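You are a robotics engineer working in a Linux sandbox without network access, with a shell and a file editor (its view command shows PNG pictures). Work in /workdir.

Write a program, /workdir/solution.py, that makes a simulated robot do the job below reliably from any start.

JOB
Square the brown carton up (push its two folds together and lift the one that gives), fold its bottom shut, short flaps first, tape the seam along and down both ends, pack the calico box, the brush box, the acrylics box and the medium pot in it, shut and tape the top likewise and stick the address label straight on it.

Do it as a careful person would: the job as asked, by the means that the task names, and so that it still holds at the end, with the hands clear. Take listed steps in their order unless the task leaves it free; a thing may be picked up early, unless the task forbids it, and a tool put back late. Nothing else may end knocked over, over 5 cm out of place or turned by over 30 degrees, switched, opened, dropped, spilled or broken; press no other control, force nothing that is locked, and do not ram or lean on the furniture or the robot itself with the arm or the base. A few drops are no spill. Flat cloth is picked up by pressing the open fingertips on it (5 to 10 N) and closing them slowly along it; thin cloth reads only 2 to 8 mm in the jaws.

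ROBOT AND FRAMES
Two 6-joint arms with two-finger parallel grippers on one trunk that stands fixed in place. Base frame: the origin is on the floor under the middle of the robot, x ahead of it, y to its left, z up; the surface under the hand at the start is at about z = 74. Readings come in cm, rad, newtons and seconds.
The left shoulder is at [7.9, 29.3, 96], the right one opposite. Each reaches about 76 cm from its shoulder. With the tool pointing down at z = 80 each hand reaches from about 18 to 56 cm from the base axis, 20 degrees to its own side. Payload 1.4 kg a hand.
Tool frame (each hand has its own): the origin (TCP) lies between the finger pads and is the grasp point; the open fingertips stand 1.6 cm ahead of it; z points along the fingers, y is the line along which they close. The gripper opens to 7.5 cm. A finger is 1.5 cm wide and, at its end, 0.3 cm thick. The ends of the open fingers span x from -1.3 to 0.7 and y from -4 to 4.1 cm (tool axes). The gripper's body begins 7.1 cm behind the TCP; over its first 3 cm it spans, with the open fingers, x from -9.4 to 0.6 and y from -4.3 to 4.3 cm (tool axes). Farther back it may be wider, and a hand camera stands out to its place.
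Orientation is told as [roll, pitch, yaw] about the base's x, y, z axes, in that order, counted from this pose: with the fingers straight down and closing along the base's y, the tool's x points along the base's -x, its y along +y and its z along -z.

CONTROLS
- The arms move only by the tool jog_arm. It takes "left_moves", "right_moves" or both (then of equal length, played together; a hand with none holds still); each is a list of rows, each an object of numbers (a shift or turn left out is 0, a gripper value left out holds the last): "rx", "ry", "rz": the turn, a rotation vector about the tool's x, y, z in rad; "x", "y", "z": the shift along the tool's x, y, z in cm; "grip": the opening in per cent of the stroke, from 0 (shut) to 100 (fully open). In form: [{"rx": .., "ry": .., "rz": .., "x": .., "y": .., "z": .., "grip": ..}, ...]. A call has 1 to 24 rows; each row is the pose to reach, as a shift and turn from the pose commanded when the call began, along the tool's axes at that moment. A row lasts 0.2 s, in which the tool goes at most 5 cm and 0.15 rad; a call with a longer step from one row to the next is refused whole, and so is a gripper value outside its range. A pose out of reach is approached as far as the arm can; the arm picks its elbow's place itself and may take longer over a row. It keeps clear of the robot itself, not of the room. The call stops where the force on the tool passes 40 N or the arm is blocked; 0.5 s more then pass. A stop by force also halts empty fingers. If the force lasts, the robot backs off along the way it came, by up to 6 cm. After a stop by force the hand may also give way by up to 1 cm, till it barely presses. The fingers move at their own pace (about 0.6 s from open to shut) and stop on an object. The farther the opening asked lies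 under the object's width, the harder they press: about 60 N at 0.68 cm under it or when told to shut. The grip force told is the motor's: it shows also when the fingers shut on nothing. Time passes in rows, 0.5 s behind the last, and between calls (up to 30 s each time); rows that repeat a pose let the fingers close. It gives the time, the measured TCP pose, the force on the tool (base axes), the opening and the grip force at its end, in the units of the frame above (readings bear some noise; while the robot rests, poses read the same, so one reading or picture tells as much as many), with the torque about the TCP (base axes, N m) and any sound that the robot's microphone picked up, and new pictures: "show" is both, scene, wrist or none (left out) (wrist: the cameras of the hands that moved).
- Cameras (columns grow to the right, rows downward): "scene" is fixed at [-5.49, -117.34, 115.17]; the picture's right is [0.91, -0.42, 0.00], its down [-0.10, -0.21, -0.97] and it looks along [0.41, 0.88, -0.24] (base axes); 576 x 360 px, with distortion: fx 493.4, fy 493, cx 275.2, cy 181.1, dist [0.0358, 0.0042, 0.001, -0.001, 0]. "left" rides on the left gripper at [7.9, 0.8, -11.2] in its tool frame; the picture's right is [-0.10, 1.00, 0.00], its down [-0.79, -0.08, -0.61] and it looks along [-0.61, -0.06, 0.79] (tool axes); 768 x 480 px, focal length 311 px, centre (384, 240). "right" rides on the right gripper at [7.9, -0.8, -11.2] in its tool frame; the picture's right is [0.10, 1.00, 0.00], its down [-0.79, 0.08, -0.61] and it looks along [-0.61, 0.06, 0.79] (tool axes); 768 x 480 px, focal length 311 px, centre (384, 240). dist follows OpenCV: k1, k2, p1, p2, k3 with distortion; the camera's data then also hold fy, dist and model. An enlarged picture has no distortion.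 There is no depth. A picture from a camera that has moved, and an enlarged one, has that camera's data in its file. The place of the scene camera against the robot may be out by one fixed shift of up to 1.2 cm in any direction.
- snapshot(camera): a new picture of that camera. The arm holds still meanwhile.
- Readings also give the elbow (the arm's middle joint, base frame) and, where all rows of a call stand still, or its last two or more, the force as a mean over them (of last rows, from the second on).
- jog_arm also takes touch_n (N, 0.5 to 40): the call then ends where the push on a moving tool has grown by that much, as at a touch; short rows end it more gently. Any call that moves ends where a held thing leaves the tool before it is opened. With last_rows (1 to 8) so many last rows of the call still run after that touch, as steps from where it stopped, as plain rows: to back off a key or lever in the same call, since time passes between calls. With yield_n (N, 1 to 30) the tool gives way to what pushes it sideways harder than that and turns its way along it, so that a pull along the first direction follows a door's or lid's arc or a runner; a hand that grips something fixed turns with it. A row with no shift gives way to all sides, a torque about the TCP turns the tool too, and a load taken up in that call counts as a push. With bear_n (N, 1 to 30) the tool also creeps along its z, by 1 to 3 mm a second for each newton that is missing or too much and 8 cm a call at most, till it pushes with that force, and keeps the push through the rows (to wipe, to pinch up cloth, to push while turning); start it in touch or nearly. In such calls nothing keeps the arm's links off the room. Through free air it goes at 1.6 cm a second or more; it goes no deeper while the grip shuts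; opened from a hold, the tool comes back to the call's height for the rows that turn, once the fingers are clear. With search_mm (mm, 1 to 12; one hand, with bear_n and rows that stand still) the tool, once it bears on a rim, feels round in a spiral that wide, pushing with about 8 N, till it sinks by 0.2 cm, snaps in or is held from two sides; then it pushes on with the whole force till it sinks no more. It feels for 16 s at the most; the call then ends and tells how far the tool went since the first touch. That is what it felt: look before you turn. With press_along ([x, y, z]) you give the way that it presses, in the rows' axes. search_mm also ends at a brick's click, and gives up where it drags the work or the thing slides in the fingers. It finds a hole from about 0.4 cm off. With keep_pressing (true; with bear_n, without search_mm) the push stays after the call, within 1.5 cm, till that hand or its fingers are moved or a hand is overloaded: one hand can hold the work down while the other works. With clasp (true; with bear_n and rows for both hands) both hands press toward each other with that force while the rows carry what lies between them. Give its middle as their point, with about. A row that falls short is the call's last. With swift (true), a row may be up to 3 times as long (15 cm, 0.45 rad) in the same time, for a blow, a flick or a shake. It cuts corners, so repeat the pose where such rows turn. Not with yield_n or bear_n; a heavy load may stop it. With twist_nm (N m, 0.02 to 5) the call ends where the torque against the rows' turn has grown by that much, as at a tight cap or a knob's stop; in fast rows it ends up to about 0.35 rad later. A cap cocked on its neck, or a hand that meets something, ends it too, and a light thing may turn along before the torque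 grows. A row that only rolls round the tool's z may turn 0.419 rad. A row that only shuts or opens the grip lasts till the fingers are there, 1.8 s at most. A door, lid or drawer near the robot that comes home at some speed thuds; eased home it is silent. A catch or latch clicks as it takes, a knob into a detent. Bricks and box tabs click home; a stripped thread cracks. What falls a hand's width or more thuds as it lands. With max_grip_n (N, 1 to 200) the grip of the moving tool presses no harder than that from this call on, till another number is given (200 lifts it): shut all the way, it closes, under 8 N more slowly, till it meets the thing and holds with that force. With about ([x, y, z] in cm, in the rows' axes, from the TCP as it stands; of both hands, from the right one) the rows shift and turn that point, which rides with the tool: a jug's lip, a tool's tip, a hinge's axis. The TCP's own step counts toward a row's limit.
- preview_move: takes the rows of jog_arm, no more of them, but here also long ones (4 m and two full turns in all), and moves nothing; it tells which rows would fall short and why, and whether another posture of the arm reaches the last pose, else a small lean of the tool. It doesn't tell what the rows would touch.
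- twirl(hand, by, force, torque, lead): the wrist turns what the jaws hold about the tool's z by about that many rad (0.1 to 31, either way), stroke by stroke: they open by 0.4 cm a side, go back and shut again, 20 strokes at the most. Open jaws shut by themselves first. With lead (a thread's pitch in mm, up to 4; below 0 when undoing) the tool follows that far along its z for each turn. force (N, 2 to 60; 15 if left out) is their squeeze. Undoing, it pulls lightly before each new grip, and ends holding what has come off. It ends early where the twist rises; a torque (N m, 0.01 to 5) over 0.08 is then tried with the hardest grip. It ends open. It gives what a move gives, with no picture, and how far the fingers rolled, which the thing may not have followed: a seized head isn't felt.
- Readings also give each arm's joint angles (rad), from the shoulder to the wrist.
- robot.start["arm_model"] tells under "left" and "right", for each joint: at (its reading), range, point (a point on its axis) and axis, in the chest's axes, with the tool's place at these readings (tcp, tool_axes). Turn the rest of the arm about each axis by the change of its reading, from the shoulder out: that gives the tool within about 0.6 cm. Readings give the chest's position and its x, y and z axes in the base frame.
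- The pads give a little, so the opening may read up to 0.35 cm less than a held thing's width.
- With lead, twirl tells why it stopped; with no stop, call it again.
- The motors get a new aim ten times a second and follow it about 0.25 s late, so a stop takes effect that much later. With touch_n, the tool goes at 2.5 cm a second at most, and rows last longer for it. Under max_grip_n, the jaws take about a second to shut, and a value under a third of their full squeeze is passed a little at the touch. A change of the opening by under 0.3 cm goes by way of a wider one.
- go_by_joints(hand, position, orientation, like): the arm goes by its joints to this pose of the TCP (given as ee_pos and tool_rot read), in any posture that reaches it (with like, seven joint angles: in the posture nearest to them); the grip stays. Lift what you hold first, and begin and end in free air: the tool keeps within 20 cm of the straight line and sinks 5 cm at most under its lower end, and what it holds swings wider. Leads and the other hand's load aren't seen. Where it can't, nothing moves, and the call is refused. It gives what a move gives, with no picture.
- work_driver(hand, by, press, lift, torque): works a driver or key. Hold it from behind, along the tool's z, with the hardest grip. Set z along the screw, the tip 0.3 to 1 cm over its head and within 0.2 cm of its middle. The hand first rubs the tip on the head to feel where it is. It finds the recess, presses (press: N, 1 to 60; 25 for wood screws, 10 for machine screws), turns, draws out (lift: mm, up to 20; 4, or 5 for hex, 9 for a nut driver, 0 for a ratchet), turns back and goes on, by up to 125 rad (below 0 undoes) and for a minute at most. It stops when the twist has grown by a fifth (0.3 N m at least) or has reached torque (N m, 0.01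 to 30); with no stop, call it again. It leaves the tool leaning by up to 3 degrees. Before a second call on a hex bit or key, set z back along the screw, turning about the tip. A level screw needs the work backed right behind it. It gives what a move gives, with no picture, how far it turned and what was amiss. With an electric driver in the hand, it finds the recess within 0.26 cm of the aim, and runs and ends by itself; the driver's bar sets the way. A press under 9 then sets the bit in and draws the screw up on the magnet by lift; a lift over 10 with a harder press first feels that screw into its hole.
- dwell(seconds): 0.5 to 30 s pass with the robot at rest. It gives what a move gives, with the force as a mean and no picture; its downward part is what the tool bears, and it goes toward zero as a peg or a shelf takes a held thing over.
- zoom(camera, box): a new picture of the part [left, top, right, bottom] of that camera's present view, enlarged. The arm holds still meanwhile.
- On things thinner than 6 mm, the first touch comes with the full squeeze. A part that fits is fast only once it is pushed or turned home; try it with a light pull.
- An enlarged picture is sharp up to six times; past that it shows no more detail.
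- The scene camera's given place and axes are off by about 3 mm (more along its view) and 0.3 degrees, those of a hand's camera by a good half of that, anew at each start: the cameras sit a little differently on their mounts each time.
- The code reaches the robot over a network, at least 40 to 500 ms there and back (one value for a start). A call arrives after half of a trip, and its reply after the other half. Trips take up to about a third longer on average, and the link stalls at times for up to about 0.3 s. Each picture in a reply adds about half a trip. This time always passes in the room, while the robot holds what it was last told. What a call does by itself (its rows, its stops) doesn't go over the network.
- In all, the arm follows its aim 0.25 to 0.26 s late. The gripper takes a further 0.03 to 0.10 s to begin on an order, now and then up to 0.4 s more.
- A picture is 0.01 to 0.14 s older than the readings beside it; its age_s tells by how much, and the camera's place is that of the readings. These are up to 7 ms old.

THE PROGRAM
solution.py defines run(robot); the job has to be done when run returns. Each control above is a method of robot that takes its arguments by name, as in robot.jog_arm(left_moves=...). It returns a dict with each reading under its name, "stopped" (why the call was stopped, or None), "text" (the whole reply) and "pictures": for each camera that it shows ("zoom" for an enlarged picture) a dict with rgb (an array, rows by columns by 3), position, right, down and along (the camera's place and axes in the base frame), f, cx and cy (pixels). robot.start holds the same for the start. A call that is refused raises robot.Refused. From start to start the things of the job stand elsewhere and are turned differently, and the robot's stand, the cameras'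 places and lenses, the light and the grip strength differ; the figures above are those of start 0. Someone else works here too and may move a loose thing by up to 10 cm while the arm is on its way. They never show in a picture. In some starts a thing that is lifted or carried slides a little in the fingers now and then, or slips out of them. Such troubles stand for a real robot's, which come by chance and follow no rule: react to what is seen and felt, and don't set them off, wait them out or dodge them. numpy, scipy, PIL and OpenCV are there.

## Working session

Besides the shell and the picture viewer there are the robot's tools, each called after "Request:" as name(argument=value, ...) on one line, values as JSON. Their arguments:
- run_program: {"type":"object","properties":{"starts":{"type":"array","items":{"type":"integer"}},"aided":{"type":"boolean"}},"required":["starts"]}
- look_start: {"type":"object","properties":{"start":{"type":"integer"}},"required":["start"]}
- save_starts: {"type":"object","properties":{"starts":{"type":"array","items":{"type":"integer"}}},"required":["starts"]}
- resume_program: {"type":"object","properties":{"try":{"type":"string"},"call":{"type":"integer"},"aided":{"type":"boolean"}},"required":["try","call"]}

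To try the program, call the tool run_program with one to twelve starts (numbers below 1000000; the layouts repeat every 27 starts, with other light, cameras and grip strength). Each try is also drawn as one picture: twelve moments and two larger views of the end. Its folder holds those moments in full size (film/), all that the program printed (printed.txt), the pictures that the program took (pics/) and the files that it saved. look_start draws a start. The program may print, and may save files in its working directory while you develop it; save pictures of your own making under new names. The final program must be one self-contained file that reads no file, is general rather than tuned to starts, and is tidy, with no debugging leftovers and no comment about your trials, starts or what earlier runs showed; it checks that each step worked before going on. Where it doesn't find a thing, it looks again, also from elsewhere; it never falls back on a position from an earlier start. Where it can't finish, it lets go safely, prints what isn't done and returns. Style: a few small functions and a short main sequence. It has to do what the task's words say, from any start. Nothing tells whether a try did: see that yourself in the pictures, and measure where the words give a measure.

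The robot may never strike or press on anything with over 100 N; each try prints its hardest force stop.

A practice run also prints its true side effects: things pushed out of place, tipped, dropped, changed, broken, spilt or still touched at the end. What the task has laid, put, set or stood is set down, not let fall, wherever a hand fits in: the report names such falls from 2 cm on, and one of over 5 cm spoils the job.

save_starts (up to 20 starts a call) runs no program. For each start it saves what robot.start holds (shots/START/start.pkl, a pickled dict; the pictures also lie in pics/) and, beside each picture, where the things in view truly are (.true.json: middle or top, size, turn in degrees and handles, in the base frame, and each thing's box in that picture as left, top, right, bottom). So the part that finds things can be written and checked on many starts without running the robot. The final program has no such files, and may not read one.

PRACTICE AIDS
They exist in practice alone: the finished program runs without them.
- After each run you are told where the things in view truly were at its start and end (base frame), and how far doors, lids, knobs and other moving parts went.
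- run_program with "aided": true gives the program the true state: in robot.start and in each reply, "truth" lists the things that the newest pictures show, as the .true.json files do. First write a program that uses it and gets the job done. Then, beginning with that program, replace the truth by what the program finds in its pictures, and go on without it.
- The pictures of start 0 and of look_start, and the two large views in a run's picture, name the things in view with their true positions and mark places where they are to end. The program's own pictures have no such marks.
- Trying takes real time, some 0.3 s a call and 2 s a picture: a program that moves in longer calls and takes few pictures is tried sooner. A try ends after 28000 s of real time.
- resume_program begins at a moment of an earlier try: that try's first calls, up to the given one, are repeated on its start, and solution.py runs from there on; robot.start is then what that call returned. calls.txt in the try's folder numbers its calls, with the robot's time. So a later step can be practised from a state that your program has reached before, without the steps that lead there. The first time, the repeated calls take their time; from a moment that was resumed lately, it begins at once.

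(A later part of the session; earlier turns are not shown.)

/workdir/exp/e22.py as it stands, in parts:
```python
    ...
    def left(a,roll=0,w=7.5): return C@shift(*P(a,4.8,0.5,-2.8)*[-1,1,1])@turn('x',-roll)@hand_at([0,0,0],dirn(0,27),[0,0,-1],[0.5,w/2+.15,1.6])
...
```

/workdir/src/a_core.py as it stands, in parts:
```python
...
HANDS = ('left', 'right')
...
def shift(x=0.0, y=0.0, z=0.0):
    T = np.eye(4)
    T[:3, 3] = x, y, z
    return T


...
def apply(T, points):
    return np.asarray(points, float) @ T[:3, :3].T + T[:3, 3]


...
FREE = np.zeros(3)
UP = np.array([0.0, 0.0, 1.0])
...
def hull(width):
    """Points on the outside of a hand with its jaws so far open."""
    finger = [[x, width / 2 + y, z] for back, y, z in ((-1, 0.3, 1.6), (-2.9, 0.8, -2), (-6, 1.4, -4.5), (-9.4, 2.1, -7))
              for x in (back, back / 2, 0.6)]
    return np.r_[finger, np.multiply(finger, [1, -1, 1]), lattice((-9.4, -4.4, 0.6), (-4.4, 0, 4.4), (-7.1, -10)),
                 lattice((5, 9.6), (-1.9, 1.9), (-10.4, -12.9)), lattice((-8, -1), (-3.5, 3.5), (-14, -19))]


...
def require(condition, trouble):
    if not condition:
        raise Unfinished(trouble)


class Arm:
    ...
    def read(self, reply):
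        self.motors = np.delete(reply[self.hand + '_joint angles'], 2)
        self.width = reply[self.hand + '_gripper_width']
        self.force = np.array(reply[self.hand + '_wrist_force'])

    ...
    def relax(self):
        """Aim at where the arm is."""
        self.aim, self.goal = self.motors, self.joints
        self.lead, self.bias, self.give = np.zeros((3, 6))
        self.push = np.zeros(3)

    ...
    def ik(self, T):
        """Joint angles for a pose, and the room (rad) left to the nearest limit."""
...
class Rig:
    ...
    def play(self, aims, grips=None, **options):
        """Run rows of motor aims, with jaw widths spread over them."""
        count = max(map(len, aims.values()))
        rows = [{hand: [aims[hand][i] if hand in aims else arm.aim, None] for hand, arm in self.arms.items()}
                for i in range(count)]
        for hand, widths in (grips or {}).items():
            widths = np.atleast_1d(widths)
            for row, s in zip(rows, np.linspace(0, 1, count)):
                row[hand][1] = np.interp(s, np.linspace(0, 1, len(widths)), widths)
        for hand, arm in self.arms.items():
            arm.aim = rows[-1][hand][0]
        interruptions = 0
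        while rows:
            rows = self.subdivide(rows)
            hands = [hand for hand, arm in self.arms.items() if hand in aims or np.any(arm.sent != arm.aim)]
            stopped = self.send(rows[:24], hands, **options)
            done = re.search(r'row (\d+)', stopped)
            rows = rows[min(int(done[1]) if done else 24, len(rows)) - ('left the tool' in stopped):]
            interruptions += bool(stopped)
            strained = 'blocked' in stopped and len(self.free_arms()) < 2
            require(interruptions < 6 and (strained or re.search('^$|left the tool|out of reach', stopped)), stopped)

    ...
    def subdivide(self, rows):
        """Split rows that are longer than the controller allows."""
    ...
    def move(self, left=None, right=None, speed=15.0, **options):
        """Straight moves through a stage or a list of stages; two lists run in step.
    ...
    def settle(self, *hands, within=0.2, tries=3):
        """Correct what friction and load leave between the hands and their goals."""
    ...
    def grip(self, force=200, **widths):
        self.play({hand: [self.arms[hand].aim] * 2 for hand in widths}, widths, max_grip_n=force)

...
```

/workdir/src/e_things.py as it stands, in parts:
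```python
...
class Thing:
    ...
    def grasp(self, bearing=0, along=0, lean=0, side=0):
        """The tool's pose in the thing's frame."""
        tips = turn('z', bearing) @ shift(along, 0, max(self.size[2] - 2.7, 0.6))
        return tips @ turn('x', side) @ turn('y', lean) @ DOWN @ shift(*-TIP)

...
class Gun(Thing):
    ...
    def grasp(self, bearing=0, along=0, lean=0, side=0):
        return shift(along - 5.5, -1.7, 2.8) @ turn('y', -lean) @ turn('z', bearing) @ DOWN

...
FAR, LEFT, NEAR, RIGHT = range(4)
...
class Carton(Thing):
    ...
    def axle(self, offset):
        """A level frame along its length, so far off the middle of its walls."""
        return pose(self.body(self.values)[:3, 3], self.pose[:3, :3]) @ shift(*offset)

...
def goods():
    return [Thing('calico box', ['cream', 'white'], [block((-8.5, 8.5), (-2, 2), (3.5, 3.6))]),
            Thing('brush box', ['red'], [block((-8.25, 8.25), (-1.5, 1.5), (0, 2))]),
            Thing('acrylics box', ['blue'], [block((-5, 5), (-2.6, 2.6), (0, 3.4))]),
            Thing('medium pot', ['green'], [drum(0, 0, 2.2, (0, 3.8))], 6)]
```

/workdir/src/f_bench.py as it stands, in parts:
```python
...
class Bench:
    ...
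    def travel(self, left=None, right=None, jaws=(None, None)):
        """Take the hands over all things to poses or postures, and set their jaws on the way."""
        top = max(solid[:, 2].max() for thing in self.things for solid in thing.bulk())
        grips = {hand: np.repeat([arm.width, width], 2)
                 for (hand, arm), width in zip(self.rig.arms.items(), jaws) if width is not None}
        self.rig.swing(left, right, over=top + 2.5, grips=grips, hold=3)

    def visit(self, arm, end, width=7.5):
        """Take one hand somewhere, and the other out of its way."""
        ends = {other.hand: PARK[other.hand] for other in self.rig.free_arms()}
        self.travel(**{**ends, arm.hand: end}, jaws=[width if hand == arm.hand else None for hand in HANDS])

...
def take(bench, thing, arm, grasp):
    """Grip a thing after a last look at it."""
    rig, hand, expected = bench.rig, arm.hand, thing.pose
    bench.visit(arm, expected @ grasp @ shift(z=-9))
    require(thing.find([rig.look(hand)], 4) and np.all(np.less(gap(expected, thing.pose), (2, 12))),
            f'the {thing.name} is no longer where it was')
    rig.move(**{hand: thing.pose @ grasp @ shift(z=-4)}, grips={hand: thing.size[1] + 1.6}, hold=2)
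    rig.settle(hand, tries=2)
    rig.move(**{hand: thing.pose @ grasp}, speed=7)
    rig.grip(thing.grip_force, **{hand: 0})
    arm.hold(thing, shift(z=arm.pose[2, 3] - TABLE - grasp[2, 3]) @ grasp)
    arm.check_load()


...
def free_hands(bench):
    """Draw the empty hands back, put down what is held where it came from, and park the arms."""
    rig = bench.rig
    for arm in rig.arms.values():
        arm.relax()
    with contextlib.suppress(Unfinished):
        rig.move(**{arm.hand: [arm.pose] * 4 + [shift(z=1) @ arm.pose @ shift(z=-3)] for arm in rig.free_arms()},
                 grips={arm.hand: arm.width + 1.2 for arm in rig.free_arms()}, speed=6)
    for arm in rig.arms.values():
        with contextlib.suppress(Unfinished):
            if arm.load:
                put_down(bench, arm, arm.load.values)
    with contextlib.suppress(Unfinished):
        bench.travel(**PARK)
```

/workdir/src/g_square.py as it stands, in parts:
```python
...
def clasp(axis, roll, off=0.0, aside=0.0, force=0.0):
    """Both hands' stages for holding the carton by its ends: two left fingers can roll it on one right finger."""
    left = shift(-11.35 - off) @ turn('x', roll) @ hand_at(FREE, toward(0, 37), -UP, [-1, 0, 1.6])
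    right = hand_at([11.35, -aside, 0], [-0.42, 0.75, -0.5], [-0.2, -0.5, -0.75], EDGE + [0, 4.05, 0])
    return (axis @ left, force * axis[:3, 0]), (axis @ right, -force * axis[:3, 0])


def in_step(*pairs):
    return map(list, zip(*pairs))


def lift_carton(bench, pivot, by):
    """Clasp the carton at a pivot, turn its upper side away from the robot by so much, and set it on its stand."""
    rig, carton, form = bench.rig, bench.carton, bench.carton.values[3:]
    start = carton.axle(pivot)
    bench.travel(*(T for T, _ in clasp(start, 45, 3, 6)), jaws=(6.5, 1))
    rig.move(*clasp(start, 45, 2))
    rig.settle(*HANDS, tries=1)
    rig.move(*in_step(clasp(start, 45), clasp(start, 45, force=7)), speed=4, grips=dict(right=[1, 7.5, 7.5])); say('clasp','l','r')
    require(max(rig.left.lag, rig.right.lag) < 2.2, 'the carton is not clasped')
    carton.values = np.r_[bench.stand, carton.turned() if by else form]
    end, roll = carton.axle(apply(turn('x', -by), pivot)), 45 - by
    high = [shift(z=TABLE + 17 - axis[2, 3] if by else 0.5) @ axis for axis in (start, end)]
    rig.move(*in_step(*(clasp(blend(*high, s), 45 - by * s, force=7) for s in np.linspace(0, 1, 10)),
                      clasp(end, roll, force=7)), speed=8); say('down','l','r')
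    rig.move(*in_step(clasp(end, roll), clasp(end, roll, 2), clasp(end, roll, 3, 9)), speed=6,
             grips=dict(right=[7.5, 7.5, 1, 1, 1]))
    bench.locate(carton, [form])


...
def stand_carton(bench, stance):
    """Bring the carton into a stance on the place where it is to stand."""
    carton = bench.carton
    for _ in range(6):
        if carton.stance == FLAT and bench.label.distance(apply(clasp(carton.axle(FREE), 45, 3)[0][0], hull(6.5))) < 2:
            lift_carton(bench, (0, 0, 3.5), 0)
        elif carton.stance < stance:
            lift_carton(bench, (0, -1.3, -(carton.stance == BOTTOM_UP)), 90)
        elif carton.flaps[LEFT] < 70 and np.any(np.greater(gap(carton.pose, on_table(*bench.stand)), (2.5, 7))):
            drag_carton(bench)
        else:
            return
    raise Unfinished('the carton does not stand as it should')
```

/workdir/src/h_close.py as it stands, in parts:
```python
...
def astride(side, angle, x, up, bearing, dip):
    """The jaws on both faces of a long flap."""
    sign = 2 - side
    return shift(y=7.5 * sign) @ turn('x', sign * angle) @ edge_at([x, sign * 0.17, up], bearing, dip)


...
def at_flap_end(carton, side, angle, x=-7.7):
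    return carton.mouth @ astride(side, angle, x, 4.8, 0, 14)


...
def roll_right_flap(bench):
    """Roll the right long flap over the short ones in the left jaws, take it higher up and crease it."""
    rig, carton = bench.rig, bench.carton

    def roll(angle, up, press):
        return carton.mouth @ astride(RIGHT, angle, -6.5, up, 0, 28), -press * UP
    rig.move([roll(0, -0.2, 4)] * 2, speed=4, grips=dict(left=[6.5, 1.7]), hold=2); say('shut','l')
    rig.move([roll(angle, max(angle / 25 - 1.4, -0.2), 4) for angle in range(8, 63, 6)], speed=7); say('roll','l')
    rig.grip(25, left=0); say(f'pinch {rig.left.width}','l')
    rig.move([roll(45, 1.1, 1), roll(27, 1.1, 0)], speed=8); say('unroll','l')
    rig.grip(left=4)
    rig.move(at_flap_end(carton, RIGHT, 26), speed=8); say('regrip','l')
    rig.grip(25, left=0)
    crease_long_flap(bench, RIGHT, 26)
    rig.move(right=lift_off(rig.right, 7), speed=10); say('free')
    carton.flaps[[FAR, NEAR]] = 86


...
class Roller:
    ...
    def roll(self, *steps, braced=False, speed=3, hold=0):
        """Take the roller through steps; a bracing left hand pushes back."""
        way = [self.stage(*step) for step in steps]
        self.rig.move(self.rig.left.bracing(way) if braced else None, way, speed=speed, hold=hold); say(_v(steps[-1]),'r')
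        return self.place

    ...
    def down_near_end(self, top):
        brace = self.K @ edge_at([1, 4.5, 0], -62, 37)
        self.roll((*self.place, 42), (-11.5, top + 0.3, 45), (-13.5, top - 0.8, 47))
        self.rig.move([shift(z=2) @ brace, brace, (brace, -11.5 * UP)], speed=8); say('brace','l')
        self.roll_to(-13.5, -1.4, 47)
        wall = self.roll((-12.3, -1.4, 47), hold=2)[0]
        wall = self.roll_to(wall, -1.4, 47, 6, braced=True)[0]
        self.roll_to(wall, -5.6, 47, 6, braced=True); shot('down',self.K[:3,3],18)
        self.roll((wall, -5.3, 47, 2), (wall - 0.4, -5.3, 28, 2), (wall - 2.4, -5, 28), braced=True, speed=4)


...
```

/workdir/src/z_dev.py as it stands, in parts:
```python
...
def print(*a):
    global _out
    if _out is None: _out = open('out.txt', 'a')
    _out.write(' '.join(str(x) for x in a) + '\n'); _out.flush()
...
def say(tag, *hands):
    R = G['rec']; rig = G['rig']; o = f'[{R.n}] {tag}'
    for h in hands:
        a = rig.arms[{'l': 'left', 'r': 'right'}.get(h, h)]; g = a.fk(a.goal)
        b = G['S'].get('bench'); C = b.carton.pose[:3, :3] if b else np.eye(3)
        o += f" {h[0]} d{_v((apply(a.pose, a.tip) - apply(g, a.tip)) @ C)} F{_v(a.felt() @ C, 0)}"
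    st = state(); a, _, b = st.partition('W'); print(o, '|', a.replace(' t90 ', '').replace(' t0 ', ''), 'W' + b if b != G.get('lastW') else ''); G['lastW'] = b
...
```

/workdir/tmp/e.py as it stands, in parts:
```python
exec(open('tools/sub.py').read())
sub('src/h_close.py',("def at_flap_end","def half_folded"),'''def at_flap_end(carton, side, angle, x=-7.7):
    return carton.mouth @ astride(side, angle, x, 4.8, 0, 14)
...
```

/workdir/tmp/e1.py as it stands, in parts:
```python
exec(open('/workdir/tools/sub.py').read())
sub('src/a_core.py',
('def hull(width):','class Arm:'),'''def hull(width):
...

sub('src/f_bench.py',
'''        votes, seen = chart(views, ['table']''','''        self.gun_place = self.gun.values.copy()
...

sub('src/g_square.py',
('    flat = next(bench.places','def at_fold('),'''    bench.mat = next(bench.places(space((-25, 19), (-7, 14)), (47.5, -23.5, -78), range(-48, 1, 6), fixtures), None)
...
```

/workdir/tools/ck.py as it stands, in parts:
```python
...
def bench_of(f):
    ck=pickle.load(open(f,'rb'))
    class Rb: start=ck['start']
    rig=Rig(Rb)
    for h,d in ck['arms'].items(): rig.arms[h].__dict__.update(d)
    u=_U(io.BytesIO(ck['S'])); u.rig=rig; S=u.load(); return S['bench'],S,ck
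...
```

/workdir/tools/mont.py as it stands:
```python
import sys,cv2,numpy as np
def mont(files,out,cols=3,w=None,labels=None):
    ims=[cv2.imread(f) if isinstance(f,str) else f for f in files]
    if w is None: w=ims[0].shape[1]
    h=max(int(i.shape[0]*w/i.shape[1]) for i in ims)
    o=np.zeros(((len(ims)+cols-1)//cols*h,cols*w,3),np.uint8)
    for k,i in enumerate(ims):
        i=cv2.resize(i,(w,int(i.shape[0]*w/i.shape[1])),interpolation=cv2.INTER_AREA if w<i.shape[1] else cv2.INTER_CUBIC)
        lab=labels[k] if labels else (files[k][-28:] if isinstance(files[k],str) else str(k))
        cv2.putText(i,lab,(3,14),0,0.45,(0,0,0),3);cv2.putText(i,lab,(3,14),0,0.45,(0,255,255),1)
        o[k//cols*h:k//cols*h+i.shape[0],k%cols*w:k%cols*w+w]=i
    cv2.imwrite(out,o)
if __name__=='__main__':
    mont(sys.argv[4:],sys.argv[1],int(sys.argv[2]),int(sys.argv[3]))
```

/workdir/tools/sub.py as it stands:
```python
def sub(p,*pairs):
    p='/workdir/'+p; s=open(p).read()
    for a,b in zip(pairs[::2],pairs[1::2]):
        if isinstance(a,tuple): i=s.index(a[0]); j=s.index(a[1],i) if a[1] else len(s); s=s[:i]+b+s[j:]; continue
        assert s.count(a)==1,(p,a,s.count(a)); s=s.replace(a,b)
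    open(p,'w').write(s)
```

```bash
cd /workdir && cat src/z_dev.py; cat exp/common.py; cat go mk lg dryall; cat tools/sub.py
```

```text
# ================================================================ DEV HARNESS
import pickle, os, traceback, time
np.set_printoptions(precision=1, suppress=True, linewidth=220)
_out = None
def print(*a):
    global _out
    if _out is None: _out = open('out.txt', 'a')
    _out.write(' '.join(str(x) for x in a) + '\n'); _out.flush()
class Rec:
    def __init__(s, robot, n=0):
        s.__dict__.update(r=robot, n=n, start=robot.start, Refused=robot.Refused, truth={}, t=robot.start.get('time', 0), log=[], fresh=set())
        s.note(robot.start)
    def note(s, r):
        s.fresh = set()
        for t in r.get('truth', []):
            k = t['name'].replace('brown carton ', ''); s.truth[k] = t; s.fresh.add(k)
        s.t = r.get('time', s.t)
    def __getattr__(s, k):
        if k.startswith('__'): raise AttributeError(k)
        def call(**kw):
            s.n += 1
            r = getattr(s.r, k)(**kw); s.note(r)
            s.log.append((s.n, k, {a: b for a, b in r.items() if a not in ('pictures', 'text')}))
            extra = [l for l in r.get('text', '').split('\n') if not l.startswith(('time', 'left_', 'right_', 'chest', 'left joints', 'right joints', 'stops so')) and 'it has an f' not in l and l]
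            extra = [re.sub('; the commanded.*|, approached as far as the arm can| .the readings are.*|the arm w(as|ould) ', '', l) for l in extra if not l.startswith('stopped in') or 'left the tool' not in l]
            if extra and k != 'snapshot': print(f'   [{s.n}] !!', ' / '.join(extra)[:200])
            return r
        return call
G = {}
def _v(a, k=1): return ','.join(f'{x:.{k}f}' for x in a).replace('-0.0', '0').replace('0.', '.') if np.abs(a).max() < 10 else ','.join(f'{x:.{k}f}' for x in a)
def state():
    R = G['rec']; T = R.truth; b = G['S'].get('bench'); o = ''
    f = lambda k: f"{T[k]['now']:.0f}" if k in R.fresh else '?'
    if not T or not b: return o
    tv = true_values(b.carton)
    if tv is not None: o += f"C{_v(apply(inv(b.carton.pose), [*tv[:2], 0])[:2])} y{wrap(tv[2] - b.carton.values[2]):.0f} "
    if 'brown carton' in R.fresh: o += f"t{T['brown carton']['tilt']} "
    o += 'W' + f('left wall' if 'left wall' in R.fresh else 'right wall')
    e = {1: 'bottom', 3: 'top'}.get(b.carton.stance)
    if e: o += ' F ' + ' '.join(f(f'{k} {e} flap') for k in (('right', 'back', 'left', 'front') if e != 'top' else ('right', 'front', 'left', 'back')))
    return o
def say(tag, *hands):
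    R = G['rec']; rig = G['rig']; o = f'[{R.n}] {tag}'
    for h in hands:
        a = rig.arms[{'l': 'left', 'r': 'right'}.get(h, h)]; g = a.fk(a.goal)
        b = G['S'].get('bench'); C = b.carton.pose[:3, :3] if b else np.eye(3)
        o += f" {h[0]} d{_v((apply(a.pose, a.tip) - apply(g, a.tip)) @ C)} F{_v(a.felt() @ C, 0)}"
    st = state(); a, _, b = st.partition('W'); print(o, '|', a.replace(' t90 ', '').replace(' t0 ', ''), 'W' + b if b != G.get('lastW') else ''); G['lastW'] = b
def shot(tag, at=None, r=22, cams=()):
    R = G['rec']
    if at is not None:
        v = G['scene']; u = v.project(at); s = r * v.K[0, 0] / np.linalg.norm(np.array(at) - v.T[:3, 3]); s = min(s, 287)
        x, y = np.clip(u[0], s, 576 - s), np.clip(u[1], s / 1.6, 360 - s / 1.6)
        p = R.zoom(camera='scene', box=[float(b) for b in (x - s, y - s / 1.6, x + s, y + s / 1.6)])['pictures']['zoom']
        keep(tag + '_s', View(p))
    for c in cams: keep(tag + '_' + c[0], G['rig'].look({'l': 'left', 'r': 'right', 's': 'scene'}.get(c, c)))
def keep(tag, view):
    R = G['rec']; os.makedirs('v', exist_ok=True)
    cv2.imwrite(f'v/{R.n:03d}_{tag}.jpg', view.rgb[:, :, ::-1], [1, 95])
    d = dict(view.__dict__); d['arm'] = None; d['hand'] = view.arm.hand if view.arm else None; d['truth'] = {k: R.truth[k] for k in R.fresh}
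    d['poses'] = {h: a.pose for h, a in G['rig'].arms.items()}; d['joints'] = {h: a.joints for h, a in G['rig'].arms.items()}; d['widths'] = {h: a.width for h, a in G['rig'].arms.items()}
    d['rgb'] = cv2.imencode('.png', view.rgb)[1]; d['free'] = cv2.imencode('.png', view.free)[1]
    d = {k: v for k, v in d.items() if not k.startswith('_')}
    pickle.dump(d, open(f'v/{R.n:03d}_{tag}.pkl', 'wb'))
class _P(pickle.Pickler):
    def persistent_id(s, o):
        if o is G['rig']: return 'rig'
        if isinstance(o, type) and globals().get(o.__name__) is o and o.__module__ == Thing.__module__: return o.__name__
class _U(pickle.Unpickler):
    def persistent_load(s, k): return G.get('rig') if k == 'rig' else globals()[k]
def checkpoint(name):
    import io
    R = G['rec']; rig = G['rig']; b = io.BytesIO(); _P(b).dump(G['S'])
    if any(a.load for a in rig.arms.values()) or os.path.exists(f'ck_{name}.pkl'): return
    pickle.dump(dict(n=R.n, arms={h: a.__dict__ for h, a in rig.arms.items()}, S=b.getvalue(), truth=R.truth, start=G['start'], name=name), open(f'ck_{name}.pkl', 'wb'))
    print(f'== checkpoint {name} at call {R.n}, {R.t:.0f} s, real {time.time()-G["t0"]:.0f}')
def true_values(th):
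    R = G['rec']; T = R.truth; k = {'stuck label': 'address label', 'tape gun': 'red tape gun', 'carton': 'brown carton'}.get(th.name, th.name)
    if th.name != 'carton':
        if k not in R.fresh: return None
        return np.r_[T[k]['centre'][:2], th.values[2] + wrap(T[k]['yaw'] + 90 * ('label' in k) - th.values[2], th.symmetry)]
    for a, b in (('left wall', 'right wall'),):
        if a in R.fresh and b in R.fresh:
            p, q = np.array(T[a]['centre']), np.array(T[b]['centre'])
            return np.r_[(p + q)[:2] / 2, heading(q - p), T[a]['now']]
def _hook(cls):
    f = cls.find
    def find(th, views, reach, *a):
        k = dict(flaps=getattr(th, 'stance', 0) % 2)
        if G.get('dry') and len(views) < 8: return True
        t = time.process_time(); ok = f(th, views, reach, *a); tv = true_values(th)
        if len(views) < 8: views[-1].info = th.name, th.values.copy(), getattr(th, 'stance', ''), ok; keep('f' + th.name[:3], views[-1])
        if len(views) < 8 or not ok: print(f"[{G['rec'].n}] find {th.name[:6]} {'' if ok else 'FAILED'} s{G['support']:.2f} {_v(th.values[:4])} {_v(th.values[4:8], 0) if k.get('flaps') else ''}", '' if tv is None else f'err {_v(th.values[:len(tv)] - tv)}', state().split('W')[-1] if k.get('flaps') else '')
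        return ok
    cls.find = find
_hook(Thing); _hook(Carton)
def _accept(th, fits, f=Thing.accept): G['support'] = max(s for v, s in fits); return f(th, fits)
Thing.accept = _accept
def _survey(rig, f=survey):
    V = f(rig)
    for i, v in enumerate(V): keep(f'sv{i:02d}', v)
    return V
survey = _survey
def _check(arm, f=Arm.check_load):
    if not G.get('dry'): f(arm)
Arm.check_load = _check
class Abort(Exception): pass
def note_mishap():
    import sys
    e = sys.exc_info()[1]; print(f"   at [{G['rec'].n}]", '>'.join(f.name for f in traceback.extract_tb(e.__traceback__)[1:] if f.name not in ('<lambda>', 'require', 'run_joints', 'play')))
    shot('mishap', [45, -15, 80], 40); G['mis'] = G.get('mis', 0) + 1
    if G['mis'] > G.get('patience', 2) or G.get('dry'): raise Abort()
def run(robot):
    import io, glob
    G['t0'] = time.time(); cv2.setNumThreads(1); ck = None
    if RESUME:
        cks = [pickle.load(open(f, 'rb')) for f in glob.glob(RESUME)]
        ck = min(cks, key=lambda c: sum(np.abs(c['arms'][h]['motors'] - np.delete(robot.start[h + '_joint angles'], 2)).sum() for h in HANDS) + abs(c['start']['pictures']['scene']['f'] - robot.start.get('pictures', {}).get('scene', c['start']['pictures']['scene'])['f']))
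    G['rec'] = R = Rec(robot, ck['n'] if ck else 0)
    G['start'] = R.start = ck['start'] if ck else robot.start
    G['rig'] = rig = Rig(R); G['scene'] = View(R.start['pictures']['scene']); G['S'] = {}
    if ck:
        for h, d in ck['arms'].items(): rig.arms[h].__dict__.update(d)
        R.truth = {**ck['truth'], **R.truth}; G['S'] = _U(io.BytesIO(ck['S'])).load(); G['from'] = ck['name']
    try:
        experiment(rig, G['S'])
    except Exception as e:
        print('EXC', repr(e), ' > '.join(f'{f.name}:{f.lineno}' for f in traceback.extract_tb(e.__traceback__)[1:]))
    print(f'end {R.n} calls {R.t:.0f} s real {time.time()-G["t0"]:.0f} cpu {time.process_time():.0f}')
    pickle.dump(R.log, open('log.pkl', 'wb'))
def TR(k): return G['rec'].truth[k]
def flat_frame():
    # origin: on the table under the front wall's middle; x away from the robot, y to the left
    t=TR('front bottom flap'); c=np.array(TR('brown carton')['centre']); p=np.array(TR('back wall')['pivot'])
    y=unit((c-p)*[1,1,0]); return pose([c[0],c[1],74],np.c_[np.cross(y,[0,0,1]),y,[0,0,1]])
def tipF(arm,F,own=TIP): return apply(inv(F)@arm.pose,own).round(2).tolist()
def cam_at(arm,eye,target):
    best=None
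    for a in range(0,360,20):
        z=unit(np.subtract(target,eye)); x=unit(np.cross(z,[np.cos(np.radians(a)),np.sin(np.radians(a)),0]))
        T=pose(eye,np.c_[x,np.cross(z,x),z])@turn('x',-24)@inv(arm.camera); q,room=arm.ik(T)
        low=apply(T,[[0,4,1.6],[0,-4,1.6],[-9.4,5,-7],[-9.4,-5,-7]])
        if low[:,2].min()<82: room-=5
        if best is None or room>best[0]: best=room,T
    print('room',best[0]); return best[1]
def zoomw(tag,arm,at,s=112):
    v=View(G['start']['pictures'][arm.hand],arm); u=v.project(at); u=np.clip(u,[s,s/1.6],[768-s,480-s/1.6])
    p=G['rec'].zoom(camera=arm.hand,box=[float(b) for b in (u[0]-s,u[1]-s/1.6,u[0]+s,u[1]+s/1.6)])['pictures']['zoom']; keep(tag,View(p,arm))
def spit(c,psi): return shift(*c)@turn('z',psi)@turn('y',90)   # z along the axis, x down
def truthK(end='bottom'):
    T=G['rec'].truth; R=G['rec']
    p={k:np.array(T[f'{k} {end} flap']['pivot']) for k in('left','right','front','back')}; stale=[k for k in p if f'{k} {end} flap' not in R.fresh]
    if stale: print('stale',stale)
    c=(p['left']+p['right'])/2; h=wrap(heading(p['right']-p['left'])+45,180)-45; print('C',c,round(h)); return shift(*c[:2],74)@turn('z',h)
dirn=lambda h,p:(turn('z',h)@turn('y',p))[:3,0]
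def onflap(a,r,o): s,c=np.sin(np.radians(a)),np.cos(np.radians(a)); return -r*s+o*c, r*c+o*s
ROLLER=np.array([14.15,-5.05,2.75])
def gunC(x,z,th,y=0): return shift(x,y,z)@turn('y',-th)@pose([0,0,0],np.array([[0,0,-1],[1,0,0],[0,-1,0]]).T)@shift(*-ROLLER)
def gun_truth(): t=TR('red tape gun'); return shift(*t['centre'][:2],74)@turn('z',t['yaw'])
def others():
    R=G['rec']
    for k in R.fresh:
        if 'tape' in k: print('   ',k,{a:b for a,b in R.truth[k].items() if a not in('name','box')})
def roller(C,held):
    R=G['rig'].right; T=inv(C)@R.pose@held; p=apply(T,ROLLER); x=T[:3,0]; z=T[:3,2]
    return f'roller {p} th {np.degrees(np.arctan2(x[0],-x[2])):.0f} axis yaw {np.degrees(np.arcsin(z[0])):.0f} tilt {np.degrees(np.arcsin(z[2])):.0f} felt {R.felt()@C[:3,:3]}'
def inhand(th,h='right'):
    R=G['rec']
    if th.name not in R.fresh: return '?'
    t=R.truth[th.name]; return _v(apply(inv(G['rig'].arms[h].pose),t['centre']))+f" tilt {t['tilt']}"
def rest_of_close(bench):
    take_gun(bench); run_tape(bench); put_down(bench, bench.rig.right, bench.gun.values); require(taped(bench), 'tape')
def steps(rig,S,upto='end'):
    names=['cal','room','square','bottom','over','pack','top','label','back','end']; F=[None,*JOB.values(),put_gun_back,lambda b:b.travel(**PARK)]
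    at=G.get('from')
    if at is None: S['bench']=Bench(rig); checkpoint('cal'); at='cal'
    b=S['bench']
    if at in('fold1','fold3'):
        i=names.index({'fold1':'bottom','fold3':'top'}[at]); todo=[rest_of_close]; F[i]=lambda b,f=F[i]:(todo.pop() if todo else f)(b)
    at={'stand1':'square','fold1':'square','stand3':'pack','fold3':'pack'}.get(at,at)
    for i in range(names.index(at)+1,names.index(upto)+1):
        if not persevere(b,F[i]): return print('GAVE UP',names[i])
        checkpoint(names[i])
#!/bin/bash
# usage: ./go upto [checkpoint [nodry]]
cd /workdir; echo "def experiment(rig,S): steps(rig,S,'$1')" > exp/go.py; shift; ./mk exp/go.py "$@"
#!/bin/bash
# usage: ./mk exp/file.py [checkpoint.pkl]
cd /workdir
{ echo "import os; os.environ['OPENBLAS_NUM_THREADS']='1'"; cat $(ls src/[a-y]_*.py) src/z_dev.py exp/common.py $1; if [ -n "$2" ]; then echo "RESUME='/workdir/$2'"; else echo "RESUME=None"; fi; } > solution.py
python3 -m py_compile solution.py; date +%T
[ -n "$2" ] && [ -z "$3" ] && python3 tools/dry.py
true
#!/bin/bash
# ./lg [from-checkpoint] : short log of the last run
./show 3 500 '*mishap*' | grep -v heard | sed -n "/^##/{p;n};/${1:+checkpoint }${1:-.}/,/^end/p" | grep -v '^\[[0-9]*\] -\?[0-9.]*,' | grep -v 'find \(tape\|calico\|brush\|acryl\|medium\|addres\).*  s0.[7-9]' | sed 's/== checkpoint/==/;s/find carton/fc/;s/, real.*//' | cut -c1-140
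#!/bin/bash
# ./dryall starts... : dry runs, two at a time, worst value per kind of message
cd /workdir; mkdir -p tmp/d; rm -f tmp/d/*
printf '%s\n' "$@" | xargs -P2 -I{} sh -c 'python3 tools/dry.py {} > tmp/d/{}.txt 2>&1'
python3 - <<'P'
import glob,re,collections
D=collections.defaultdict(dict)
for f in sorted(glob.glob('/workdir/tmp/d/*.txt'),key=lambda f:int(f.split('/')[-1][:-4])):
    s=f.split('/')[-1][:-4]
    for l in open(f):
        l=l.strip()
        if l.startswith(('##','style','end ')): continue
        m=re.match(r'lean (\w+):\d+ (\w+) ([\d.]+)cm (\d+)deg',l)
        if m: k=f'lean {m[1]} {m[2]}'; D[k][s]=min(D[k].get(s,(0,'')),(-int(m[4]),'' if m[3]=='0.0' else m[3]+'cm')); continue
        m=re.match(r'([\w>]+) \d+ (.*)',l)
        if not m or l.startswith('at'): print(s,l); continue
        for p in m[2].split('; '):
            w=p.split()
            if w[0]=='limit': k,v=f'{m[1]} limit {w[1]} {w[2]}',(-float(w[3]),'')
            else: k,v=f"{m[1].replace('>travel>swing','>T').replace('persevere>','')} {w[0]}",(float(w[1]),w[2])
            D[k][s]=min(D[k].get(s,(9,'')),v)
for k,d in D.items():
    o=sorted(d.items(),key=lambda t:t[1]); print(k,f'n={len(d)}:',', '.join(f'{s}: {v[0]} {v[1]}' for s,v in o[:3]))
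P
def sub(p,*pairs):
    p='/workdir/'+p; s=open(p).read()
    for a,b in zip(pairs[::2],pairs[1::2]):
        if isinstance(a,tuple): i=s.index(a[0]); j=s.index(a[1],i) if a[1] else len(s); s=s[:i]+b+s[j:]; continue
        assert s.count(a)==1,(p,a,s.count(a)); s=s.replace(a,b)
    open(p,'w').write(s)
```

```bash
cd /workdir && cat > tmp/p.py <<'E'
exec(open('tools/sub.py').read())
sub('src/h_close.py',
"""    rig.move([roll(45, 1.1, 1), roll(27, 1.1, 0)], speed=8); say('unroll','l')
    rig.grip(left=4)
""",
"""    rig.move(roll(45, 1.1, 1), speed=8)
    rig.grip(left=1.7)
    rig.move([roll(35, 1.5, 0), roll(24, 3, 0)], speed=4, grips=dict(left=[1.7, 4])); say('unroll','l')
""",
"astride(side, angle, x, 4.8, 0, 14)", "astride(side, angle, x, 4.8, 0, 24 if side == LEFT else 14)",
"(brace, -11.5 * UP)", "(brace, -10 * UP)")
sub('src/g_square.py',
("    bench.travel(*(T for T, _ in clasp(start, 45, 3, 6))", "    require(max(rig.left.lag"),
"""    bench.travel(*(T for T, _ in clasp(start, 35, 2.2, 6)), jaws=(6.5, 1))
    rig.move(*clasp(start, 35, 2))
    rig.settle(*HANDS, tries=1)
    rig.move(*in_step(clasp(start, 35), clasp(start, 35, force=7)), speed=4, grips=dict(right=[1, 7.5, 7.5])); say('clasp','l','r')
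""",
"pivot)), 45 - by", "pivot)), 35 - by", "45 - by * s", "35 - by * s", "clasp(end, roll, 3, 9)", "clasp(end, roll, 2.2, 9)",
"clasp(carton.axle(FREE), 45, 3)", "clasp(carton.axle(FREE), 35, 3)")
sub('src/a_core.py', "rows = self.subdivide(rows)", "rows = self.subdivide(self.subdivide(rows))")
sub('src/f_bench.py',
"""    bench.visit(arm, expected @ grasp @ shift(z=-9))
""",
"""    grasp = shift(z=max(0.5 - apply(grasp, hull(thing.size[1] + 1.6))[:, 2].min(), 0)) @ grasp
    bench.visit(arm, expected @ grasp @ shift(z=-9))
""",
"thing.pose @ grasp}, speed=7)", "thing.pose @ grasp}, speed=5)",
"""    for arm in rig.arms.values():
        with contextlib.suppress(Unfinished):
            if arm.load:""",
"""    for arm in rig.arms.values():
        arm.relax()
    for arm in rig.arms.values():
        with contextlib.suppress(Unfinished):
            if arm.load:""")
E
python3 tmp/p.py; cat tools/env.py; cat tools/ck.py; cat > tmp/q.py <<'E'
exec(open('tools/env.py').read())
g=Gun()
for st in [(180,0,20),(0,-0.5,20),(0,-2,35),(0,-4,50)]: print(st, apply(g.grasp(*st),hull(g.size[1]+1.6))[:,2].min())
for t in goods(): print(t.name,[round(apply(t.grasp(0,0,l,s),hull(t.size[1]+1.6))[:,2].min(),2) for l,s in ((0,0),(-20,0),(30,0),(-30,0),(0,12),(-20,12))])
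E
python3 tmp/q.py
```

```text
import glob,os,pickle,sys,json
os.environ['OPENBLAS_NUM_THREADS']='1'
for f in sorted(glob.glob('/workdir/src/[a-y]_*.py')): exec(compile(open(f).read(),f,'exec'))
np.set_printoptions(precision=2,suppress=True,linewidth=220)
sys.path.insert(0,'/workdir/tools')
from mont import mont
def load(f):
    d=pickle.load(open(f,'rb')); v=View.__new__(View); v.__dict__.update(d)
    v.rgb=cv2.imdecode(d['rgb'],1); v.free=cv2.imdecode(d['free'],0); v.name=f; return v
def start(s): return pickle.load(open(f'/workdir/shots/{s}/start.pkl','rb'))
def truth0(s):
    T={}
    for c in ['scene','left','right']:
        for t in json.load(open(f'/workdir/shots/{s}/pics/000_{c}.true.json'))['things']: T[t['name'].replace('brown carton ','')]=t
    return T
def draw_box(im,v,T,size,col=(0,255,0),k=1):
    P=np.array([[a,b,c] for a in(-1,1) for b in(-1,1) for c in(-1,1)])*np.array(size)/2; uv=((v.project(apply(T,P))+.5)*k-.5)
    for i in range(8):
        for b in(1,2,4):
            if not i&b: cv2.line(im,tuple((uv[i]*16).astype(int).tolist()),tuple((uv[i|b]*16).astype(int).tolist()),col,1,cv2.LINE_AA,4)
def draw_line(im,v,P,col=(0,255,0),closed=False,k=1):
    cv2.polylines(im,[(((v.project(P)+.5)*k-.5)*16).astype(np.int32)],closed,col,1,cv2.LINE_AA,4)

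def survey_views(d):
    V=[load(f) for f in sorted(glob.glob(d+'/v/*_sv*.pkl'))]
    for v in V: v.grey=np.median(V[HANDS.index(v.hand)].rgb[380:450,250:500],axis=(0,1))
    return V,pickle.load(open(d+'/ck_cal.pkl','rb'))['truth']
import io
class _U(pickle.Unpickler):
    def persistent_load(s,k): return s.rig if k=='rig' else globals()[k]
def bench_of(f):
    ck=pickle.load(open(f,'rb'))
    class Rb: start=ck['start']
    rig=Rig(Rb)
    for h,d in ck['arms'].items(): rig.arms[h].__dict__.update(d)
    u=_U(io.BytesIO(ck['S'])); u.rig=rig; S=u.load(); return S['bench'],S,ck
def draw_map(b,k=4,extra=()):
    im=cv2.resize(np.dstack([b.bare*60+30]*3).astype(np.uint8),None,fx=k,fy=k,interpolation=0); px=lambda p:((np.array(p)[...,:2]-b.CORNER[:2]+.5)*k).round().astype(np.int32)
    for th in list(b.things)+list(extra):
        for s in th.bulk(): cv2.polylines(im,[cv2.convexHull(px(apply(th.pose,s)))],True,(0,255,255) if th in b.things else (0,0,255),1)
    for a in b.rig.arms.values(): cv2.circle(im,tuple(px(a.base).tolist()),48*k,(255,100,0),1)
    for x in range(0,100,10):
        for y in range(-90,60,10): cv2.circle(im,tuple(px([x,y]).tolist()),1+(x%50==0 and y%50==0)*2,(255,255,255),-1)
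    return im.transpose(1,0,2)[::-1,::-1][5*k:85*k,10*k:145*k]
(180, 0, 20) 0.9544716634168775
(0, -0.5, 20) 1.091279720747145
(0, -2, 35) 1.1452108673269854
(0, -4, 50) 1.31191315863015
calico box [np.float64(0.9), np.float64(0.59), np.float64(0.55), np.float64(0.45), np.float64(0.26), np.float64(-0.05)]
brush box [np.float64(0.6), np.float64(0.29), np.float64(0.25), np.float64(0.15), np.float64(0.06), np.float64(-0.24)]
acrylics box [np.float64(0.7), np.float64(0.39), np.float64(0.35), np.float64(0.25), np.float64(-0.07), np.float64(-0.37)]
medium pot [np.float64(1.1), np.float64(0.79), np.float64(0.75), np.float64(0.65), np.float64(0.42), np.float64(0.12)]
```

```bash
cd /workdir && cat tools/dry.py; cat show
```

```text
# dry run of solution.py with an ideal robot from saved survey views: python3 tools/dry.py [run dirs]
import sys,pickle,os,glob,re
os.environ['OPENBLAS_NUM_THREADS']='1'
import numpy as np,cv2
dirs=[os.path.abspath(d if '/' in d else sorted(glob.glob(f'/workdir/runs/*_start{d}/v/*_sv15.pkl'))[-1].split('/v/')[0]) for d in sys.argv[1:] or ['0']]
_d='/workdir/tmp/dry/'+'_'.join(sys.argv[1:]).replace('/','');os.makedirs(_d,exist_ok=True);os.chdir(_d)
for d in dirs:
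    open('out.txt','w').close()
    g={'__name__':'sol'};exec(compile(open('/workdir/solution.py').read().replace('np.arange(-9.5, -15, -0.8)','np.arange(-9.9, -12.4, -0.8)'),'/workdir/solution.py','exec'),g)
    c=dict(g)
    for f in('body','clash'): exec(open(f'/workdir/tools/{f}.py').read(),c)
    G=g['G']; G['dry']=True; resumed=g['RESUME'] and len(sys.argv)==1
    ck=pickle.load(open(sorted(glob.glob(g['RESUME']))[0] if resumed else d+'/ck_cal.pkl','rb'))
    if not resumed: g['RESUME']=None
    def survey(rig):
        V=[]
        for f in sorted(glob.glob(d+'/v/*_sv*.pkl')):
            e=pickle.load(open(f,'rb')); v=g['View'].__new__(g['View']); v.__dict__.update(e); v.rgb=cv2.imdecode(e['rgb'],1); v.free=cv2.imdecode(e['free'],0); v.grey=rig.arms[v.hand].grey; V.append(v)
        for h,a in rig.arms.items(): a.__dict__.update(ck['arms'][h])
        return V
    g['survey']=survey; g['checkpoint']=lambda n:None; g['keep']=g['shot']=lambda *a,**k:None
    _b={}
    def env():
        b=G['S'].get('bench'); B={}
        for th in b.things if b else []:
            if th.name=='carton':
                for i,s in enumerate(th.shape(th.values)): B[f'carton{i}']=(c['Cvx'](s),np.eye(4))
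            else:
                for i,s in enumerate(th.bulk()):
                    k=th.name[:5]+str(i)
                    if k not in _b: _b[k]=c['Cvx'](s if k=='addre0' else np.r_[s,s*[1,1,0]])
                    B[k]=(_b[k],th.pose)
        return B
    class Fake:
        class Refused(Exception): pass
        def __init__(s):
            s.start=dict(ck['start']);s.start.pop('truth',None);s.a={h:g['Arm'](h,s.start) for h in g['HANDS']};s.q={h:ck['arms'][h]['sent'] for h in s.a};s.w={h:ck['arms'][h]['width'] for h in s.a};s.t=0
        def jog_arm(s,**k):
            r=dict(s.start,text='',stopped=None); Q={}; arms=G['rig'].arms
            for h,a in s.a.items():
                T=a.fk(s.q[h]);worst=9;A=arms[h];Q[h]=[]; w0=s.w[h]
                for m in k.get(h+'_moves',[]):
                    s.q[h],room=a.ik(T@g['pose']([m['x'],m['y'],m['z']],g['matrix']([m['rx'],m['ry'],m['rz']])));s.w[h]=m.get('grip',s.w[h]/.075)*.075
                lag=A.lead*g['FRICTION']/(g['FRICTION']+g['PLAY'])+A.strain(A.goal)
                if h+'_moves' in k:
                    import inspect
                    T,P,X=A.chain(s.q[h]-lag); F=np.linalg.norm(np.linalg.solve(np.c_[np.cross(X,T[:3,3]-P),X],lag*g['STIFFNESS'])[:3]); e=g['gap'](T,A.fk(s.q[h]))[0]
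                    if e-.38*F>3.9: g['print']('  ','>'.join(f[3] for f in inspect.stack()[5:9][::-1] if f[3] not in('run','experiment','<lambda>','steps','move','run_joints','persevere','close_carton')),G['rec'].n,f'block{h[0]} {5+.38*F-e:.1f} F{F:.0f}')
                r[h+'_joint angles']=list(np.insert(s.q[h]-lag-A.bias,2,0));r[h+'_gripper_width']=max(s.w[h],.3)
            s.t+=.2*max(len(k.get(h+'_moves',[])) for h in s.a)+.8; r['time']=s.t
            return r
        def snapshot(s,camera): return dict(pictures=ck['start']['pictures'])
        def zoom(s,camera,box): return dict(pictures={'zoom':ck['start']['pictures']['scene']})
        def dwell(s,seconds): s.t+=seconds; return s.jog_arm()
    rj=g['Rig'].run_joints
    def run_joints(rig,paths,grips=None,**k):
        import inspect
        E=env(); W={}; moving=inspect.stack()[1][3]=="move"; n=max(map(len,paths.values())); o=[]
        for h,p in paths.items():
            q=np.array([s[0] for s in p])-rig.arms[h].offset; x=np.maximum(g['LIMITS'][:,0]-q,q-g['LIMITS'][:,1]).max(0)
            if x.max()>0.005: o.append(f'limit {h} J{x.argmax()+1} {x.max():.2f}')
        for i in sorted(set(list(range(1,n,2))+[n-1])):
            B={}
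            for h,a in rig.arms.items():
                w=np.atleast_1d((grips or {}).get(h,a.width)); w=np.interp(i/max(n-1,1),np.linspace(0,1,len(w)),w)
                B[h]=c['arm_bodies'](a,paths[h][i][0] if h in paths else a.goal,max(w,2*bool(a.load)),g['inv'](a.grasp) if a.load and a.load.name=='tape gun' else None)
            D={'LR':(c['nearest'](B['left'],B['right']),3.5)}
            for h in paths:
                D[h[0]+'E']=c['nearest'](B[h],{k:v for k,v in E.items() if not(k.startswith('tape') and (rig.arms[h].load or moving)) and not(rig.arms[h].load and k[:5]==rig.arms[h].load.name[:5]) and not(k.startswith('carton') and moving)},('tipA','tipB')),(3 if rig.arms[h].tip is not g['TIP'] and rig.arms[h].load else 0.6)
                if moving and E: D[h[0]+'C']=c['nearest']({k:B[h][k] for k in('cam','stalk','body','motor')},{k:v for k,v in E.items() if k[:6]=='carton' and k[6:] not in('1','7')}),0.4
                D[h[0]+'T']=c['lowest'](B[h],('tipA','tipB','groll','groller','gplate','ghandle')),0.8; D[h[0]+'K']=c['nearest'](B[h],c['TRUNK'],('upper',)),2.5
            for key,(dd,lim) in D.items():
                if dd[0]<lim and (key not in W or dd<W[key][0]): W[key]=dd,i
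        o+=[f'{key} {dd[0]:.1f} {dd[1]}-{dd[2]} @{i+1}/{n}' for key,(dd,i) in W.items()]
        if o: g['print']('  ','>'.join(f'{f[3]}' for f in inspect.stack()[1:5][::-1] if f[3] not in('run','experiment','<lambda>','steps','move')),G['rec'].n,'; '.join(o))
        return rj(rig,paths,grips,**k)
    g['Rig'].run_joints=run_joints
    mv=g['Rig'].move
    def move(rig,left=None,right=None,**k):
        import inspect
        for h,w in zip(g['HANDS'],(left,right)):
            if w is None: continue
            a=rig.arms[h]; e=np.max([g['gap'](T@g['shift'](*a.tip),a.fk(a.posture(T))@g['shift'](*a.tip)) for T,_ in a.stages(w)[1:]],axis=0)
            if e[0]>.1 or e[1]>8: f=inspect.stack()[1]; g['print'](f'   lean {f[3]}:{f[2]} {h} {e[0]:.1f}cm {e[1]:.0f}deg')
        return mv(rig,left,right,**k)
    g['Rig'].move=move
    g['run'](Fake())
    print('## dry',d[-10:] if not resumed else 'resume')
    for l in open('out.txt').read().split('\n'):
        if l and not l.startswith(('[','inhand','tape ','   tip','label ')): print(l[:220])
#!/bin/bash
# usage: ./show [cols] [width] [glob]  : montage of the last run's views + its log
cd /workdir; n=$(ls -d runs/* | tail -1 | cut -d_ -f1); date +%T
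for d in ${n}_*; do echo "## $d"; cat $d/out.txt; done
python3 -c "import cv2,numpy;cv2.imwrite('tmp/a.png',numpy.zeros((20,20),'uint8'))"; f=$(ls ${n}_*/v/${3:-*}.jpg 2>/dev/null); [ -n "$f" ] && python3 tools/mont.py tmp/a.png ${1:-3} ${2:-512} $f
```

```bash
cd /workdir && cat > tmp/q.py <<'E'
exec(open('tools/env.py').read()); exec(open('tools/ck.py').read())
b,S,ck=bench_of('runs/092_start1/ck_stand3.pkl'); a=b.rig.left; c=b.carton
print(c.values)
for st in (1,3):
  c.values[8]=st
  for side in (LEFT,RIGHT):
    print(st,side,[ (ang,np.round(a.ik(at_flap_end(c,side,ang))[0][3]-a.offset[3],2),round(a.ik(at_flap_end(c,side,ang))[1],2)) for ang in (0,26,45,60,70,77)])
E
python3 tmp/q.py; ./go end; ./dryall 10 4 15 5
```

```text
[ 43.72 -14.79 -46.22  88.09   1.73  -0.53   0.82   2.83   3.  ]
1 1 [(0, np.float64(-0.24), np.float64(1.0)), (26, np.float64(-0.35), np.float64(0.94)), (45, np.float64(-0.55), np.float64(0.9)), (60, np.float64(-0.77), np.float64(0.76)), (70, np.float64(-0.96), np.float64(0.58)), (77, np.float64(-1.09), np.float64(0.44))]
1 3 [(0, np.float64(-0.57), np.float64(0.87)), (26, np.float64(-0.69), np.float64(0.79)), (45, np.float64(-0.87), np.float64(0.67)), (60, np.float64(-1.05), np.float64(0.49)), (70, np.float64(-1.19), np.float64(0.35)), (77, np.float64(-1.29), np.float64(0.25))]
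3 1 [(0, np.float64(-0.53), np.float64(0.87)), (26, np.float64(-0.64), np.float64(0.84)), (45, np.float64(-0.83), np.float64(0.71)), (60, np.float64(-1.03), np.float64(0.51)), (70, np.float64(-1.19), np.float64(0.34)), (77, np.float64(-1.31), np.float64(0.23))]
3 3 [(0, np.float64(-0.87), np.float64(0.67)), (26, np.float64(-0.99), np.float64(0.54)), (45, np.float64(-1.16), np.float64(0.38)), (60, np.float64(-1.32), np.float64(0.21)), (70, np.float64(-1.44), np.float64(0.1)), (77, np.float64(-1.52), np.float64(0.02))]
10:05:36
close_carton>roll_right_flap lC n=4: 4: 0.1 body-carton4, 5: 0.1 body-carton4, 10: 0.1 body-carton4
close_carton>bar_long_flaps>T LR n=4: 10: 1.9 tipB-stalk, 15: 1.9 tipB-stalk, 5: 2.0 tipB-stalk
close_carton>bar_long_flaps LR n=4: 4: 2.2 tipA-body, 5: 2.2 tipA-body, 10: 2.2 tipA-body
close_carton>bar_long_flaps lC n=4: 4: -0.2 body-carton4, 5: -0.2 body-carton4, 10: -0.2 body-carton4
roll_to>roll LR n=4: 4: 3.1 tipA-groller, 5: 3.1 tipA-groller, 10: 3.1 tipA-groller
lean along_seam left n=4: 4: -11 , 5: -11 , 10: -10 
run_tape>along_seam LR n=4: 4: 3.1 tipA-groller, 5: 3.1 tipA-groller, 10: 3.1 tipA-groller
down_near_end>roll rK n=4: 4: 2.0 motor-trunk, 5: 2.0 motor-trunk, 10: 2.0 motor-trunk
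lean down_near_end left n=1: 4: -9 
roll_to>roll rK n=4: 4: 2.0 motor-trunk, 5: 2.0 motor-trunk, 10: 2.0 motor-trunk
roll blockl n=4: 5: 0.9 F18, 4: 1.0 F14, 10: 1.0 F18
take>visit>T LR n=2: 5: 1.8 finB-j5, 4: 2.7 finB-j5
stick_label>peel_label lE n=1: 4: -0.4 finA-addre1
lean stick_label left n=1: 4: -14 
push_folds>follow lE n=1: 5: 0.2 body-addre1
set_walls blockl n=2: 15: -0.5 F13, 5: -0.1 F13
pack_goods>pack>lower_in>swing LR n=1: 5: 2.9 finB-j5
take>visit>T rK n=1: 5: 2.3 finA-beam
pack>take rK n=1: 5: 1.8 finA-beam
pack_goods>pack>lower_in>swing rK n=1: 5: 2.2 body-beam
stick_label LR n=2: 15: 3.3 tipA-finA, 5: 3.4 tipA-finA
lean swivel_gun right n=1: 10: -10 
stand_carton>lift_carton rC n=1: 15: -0.5 body-carton4
```

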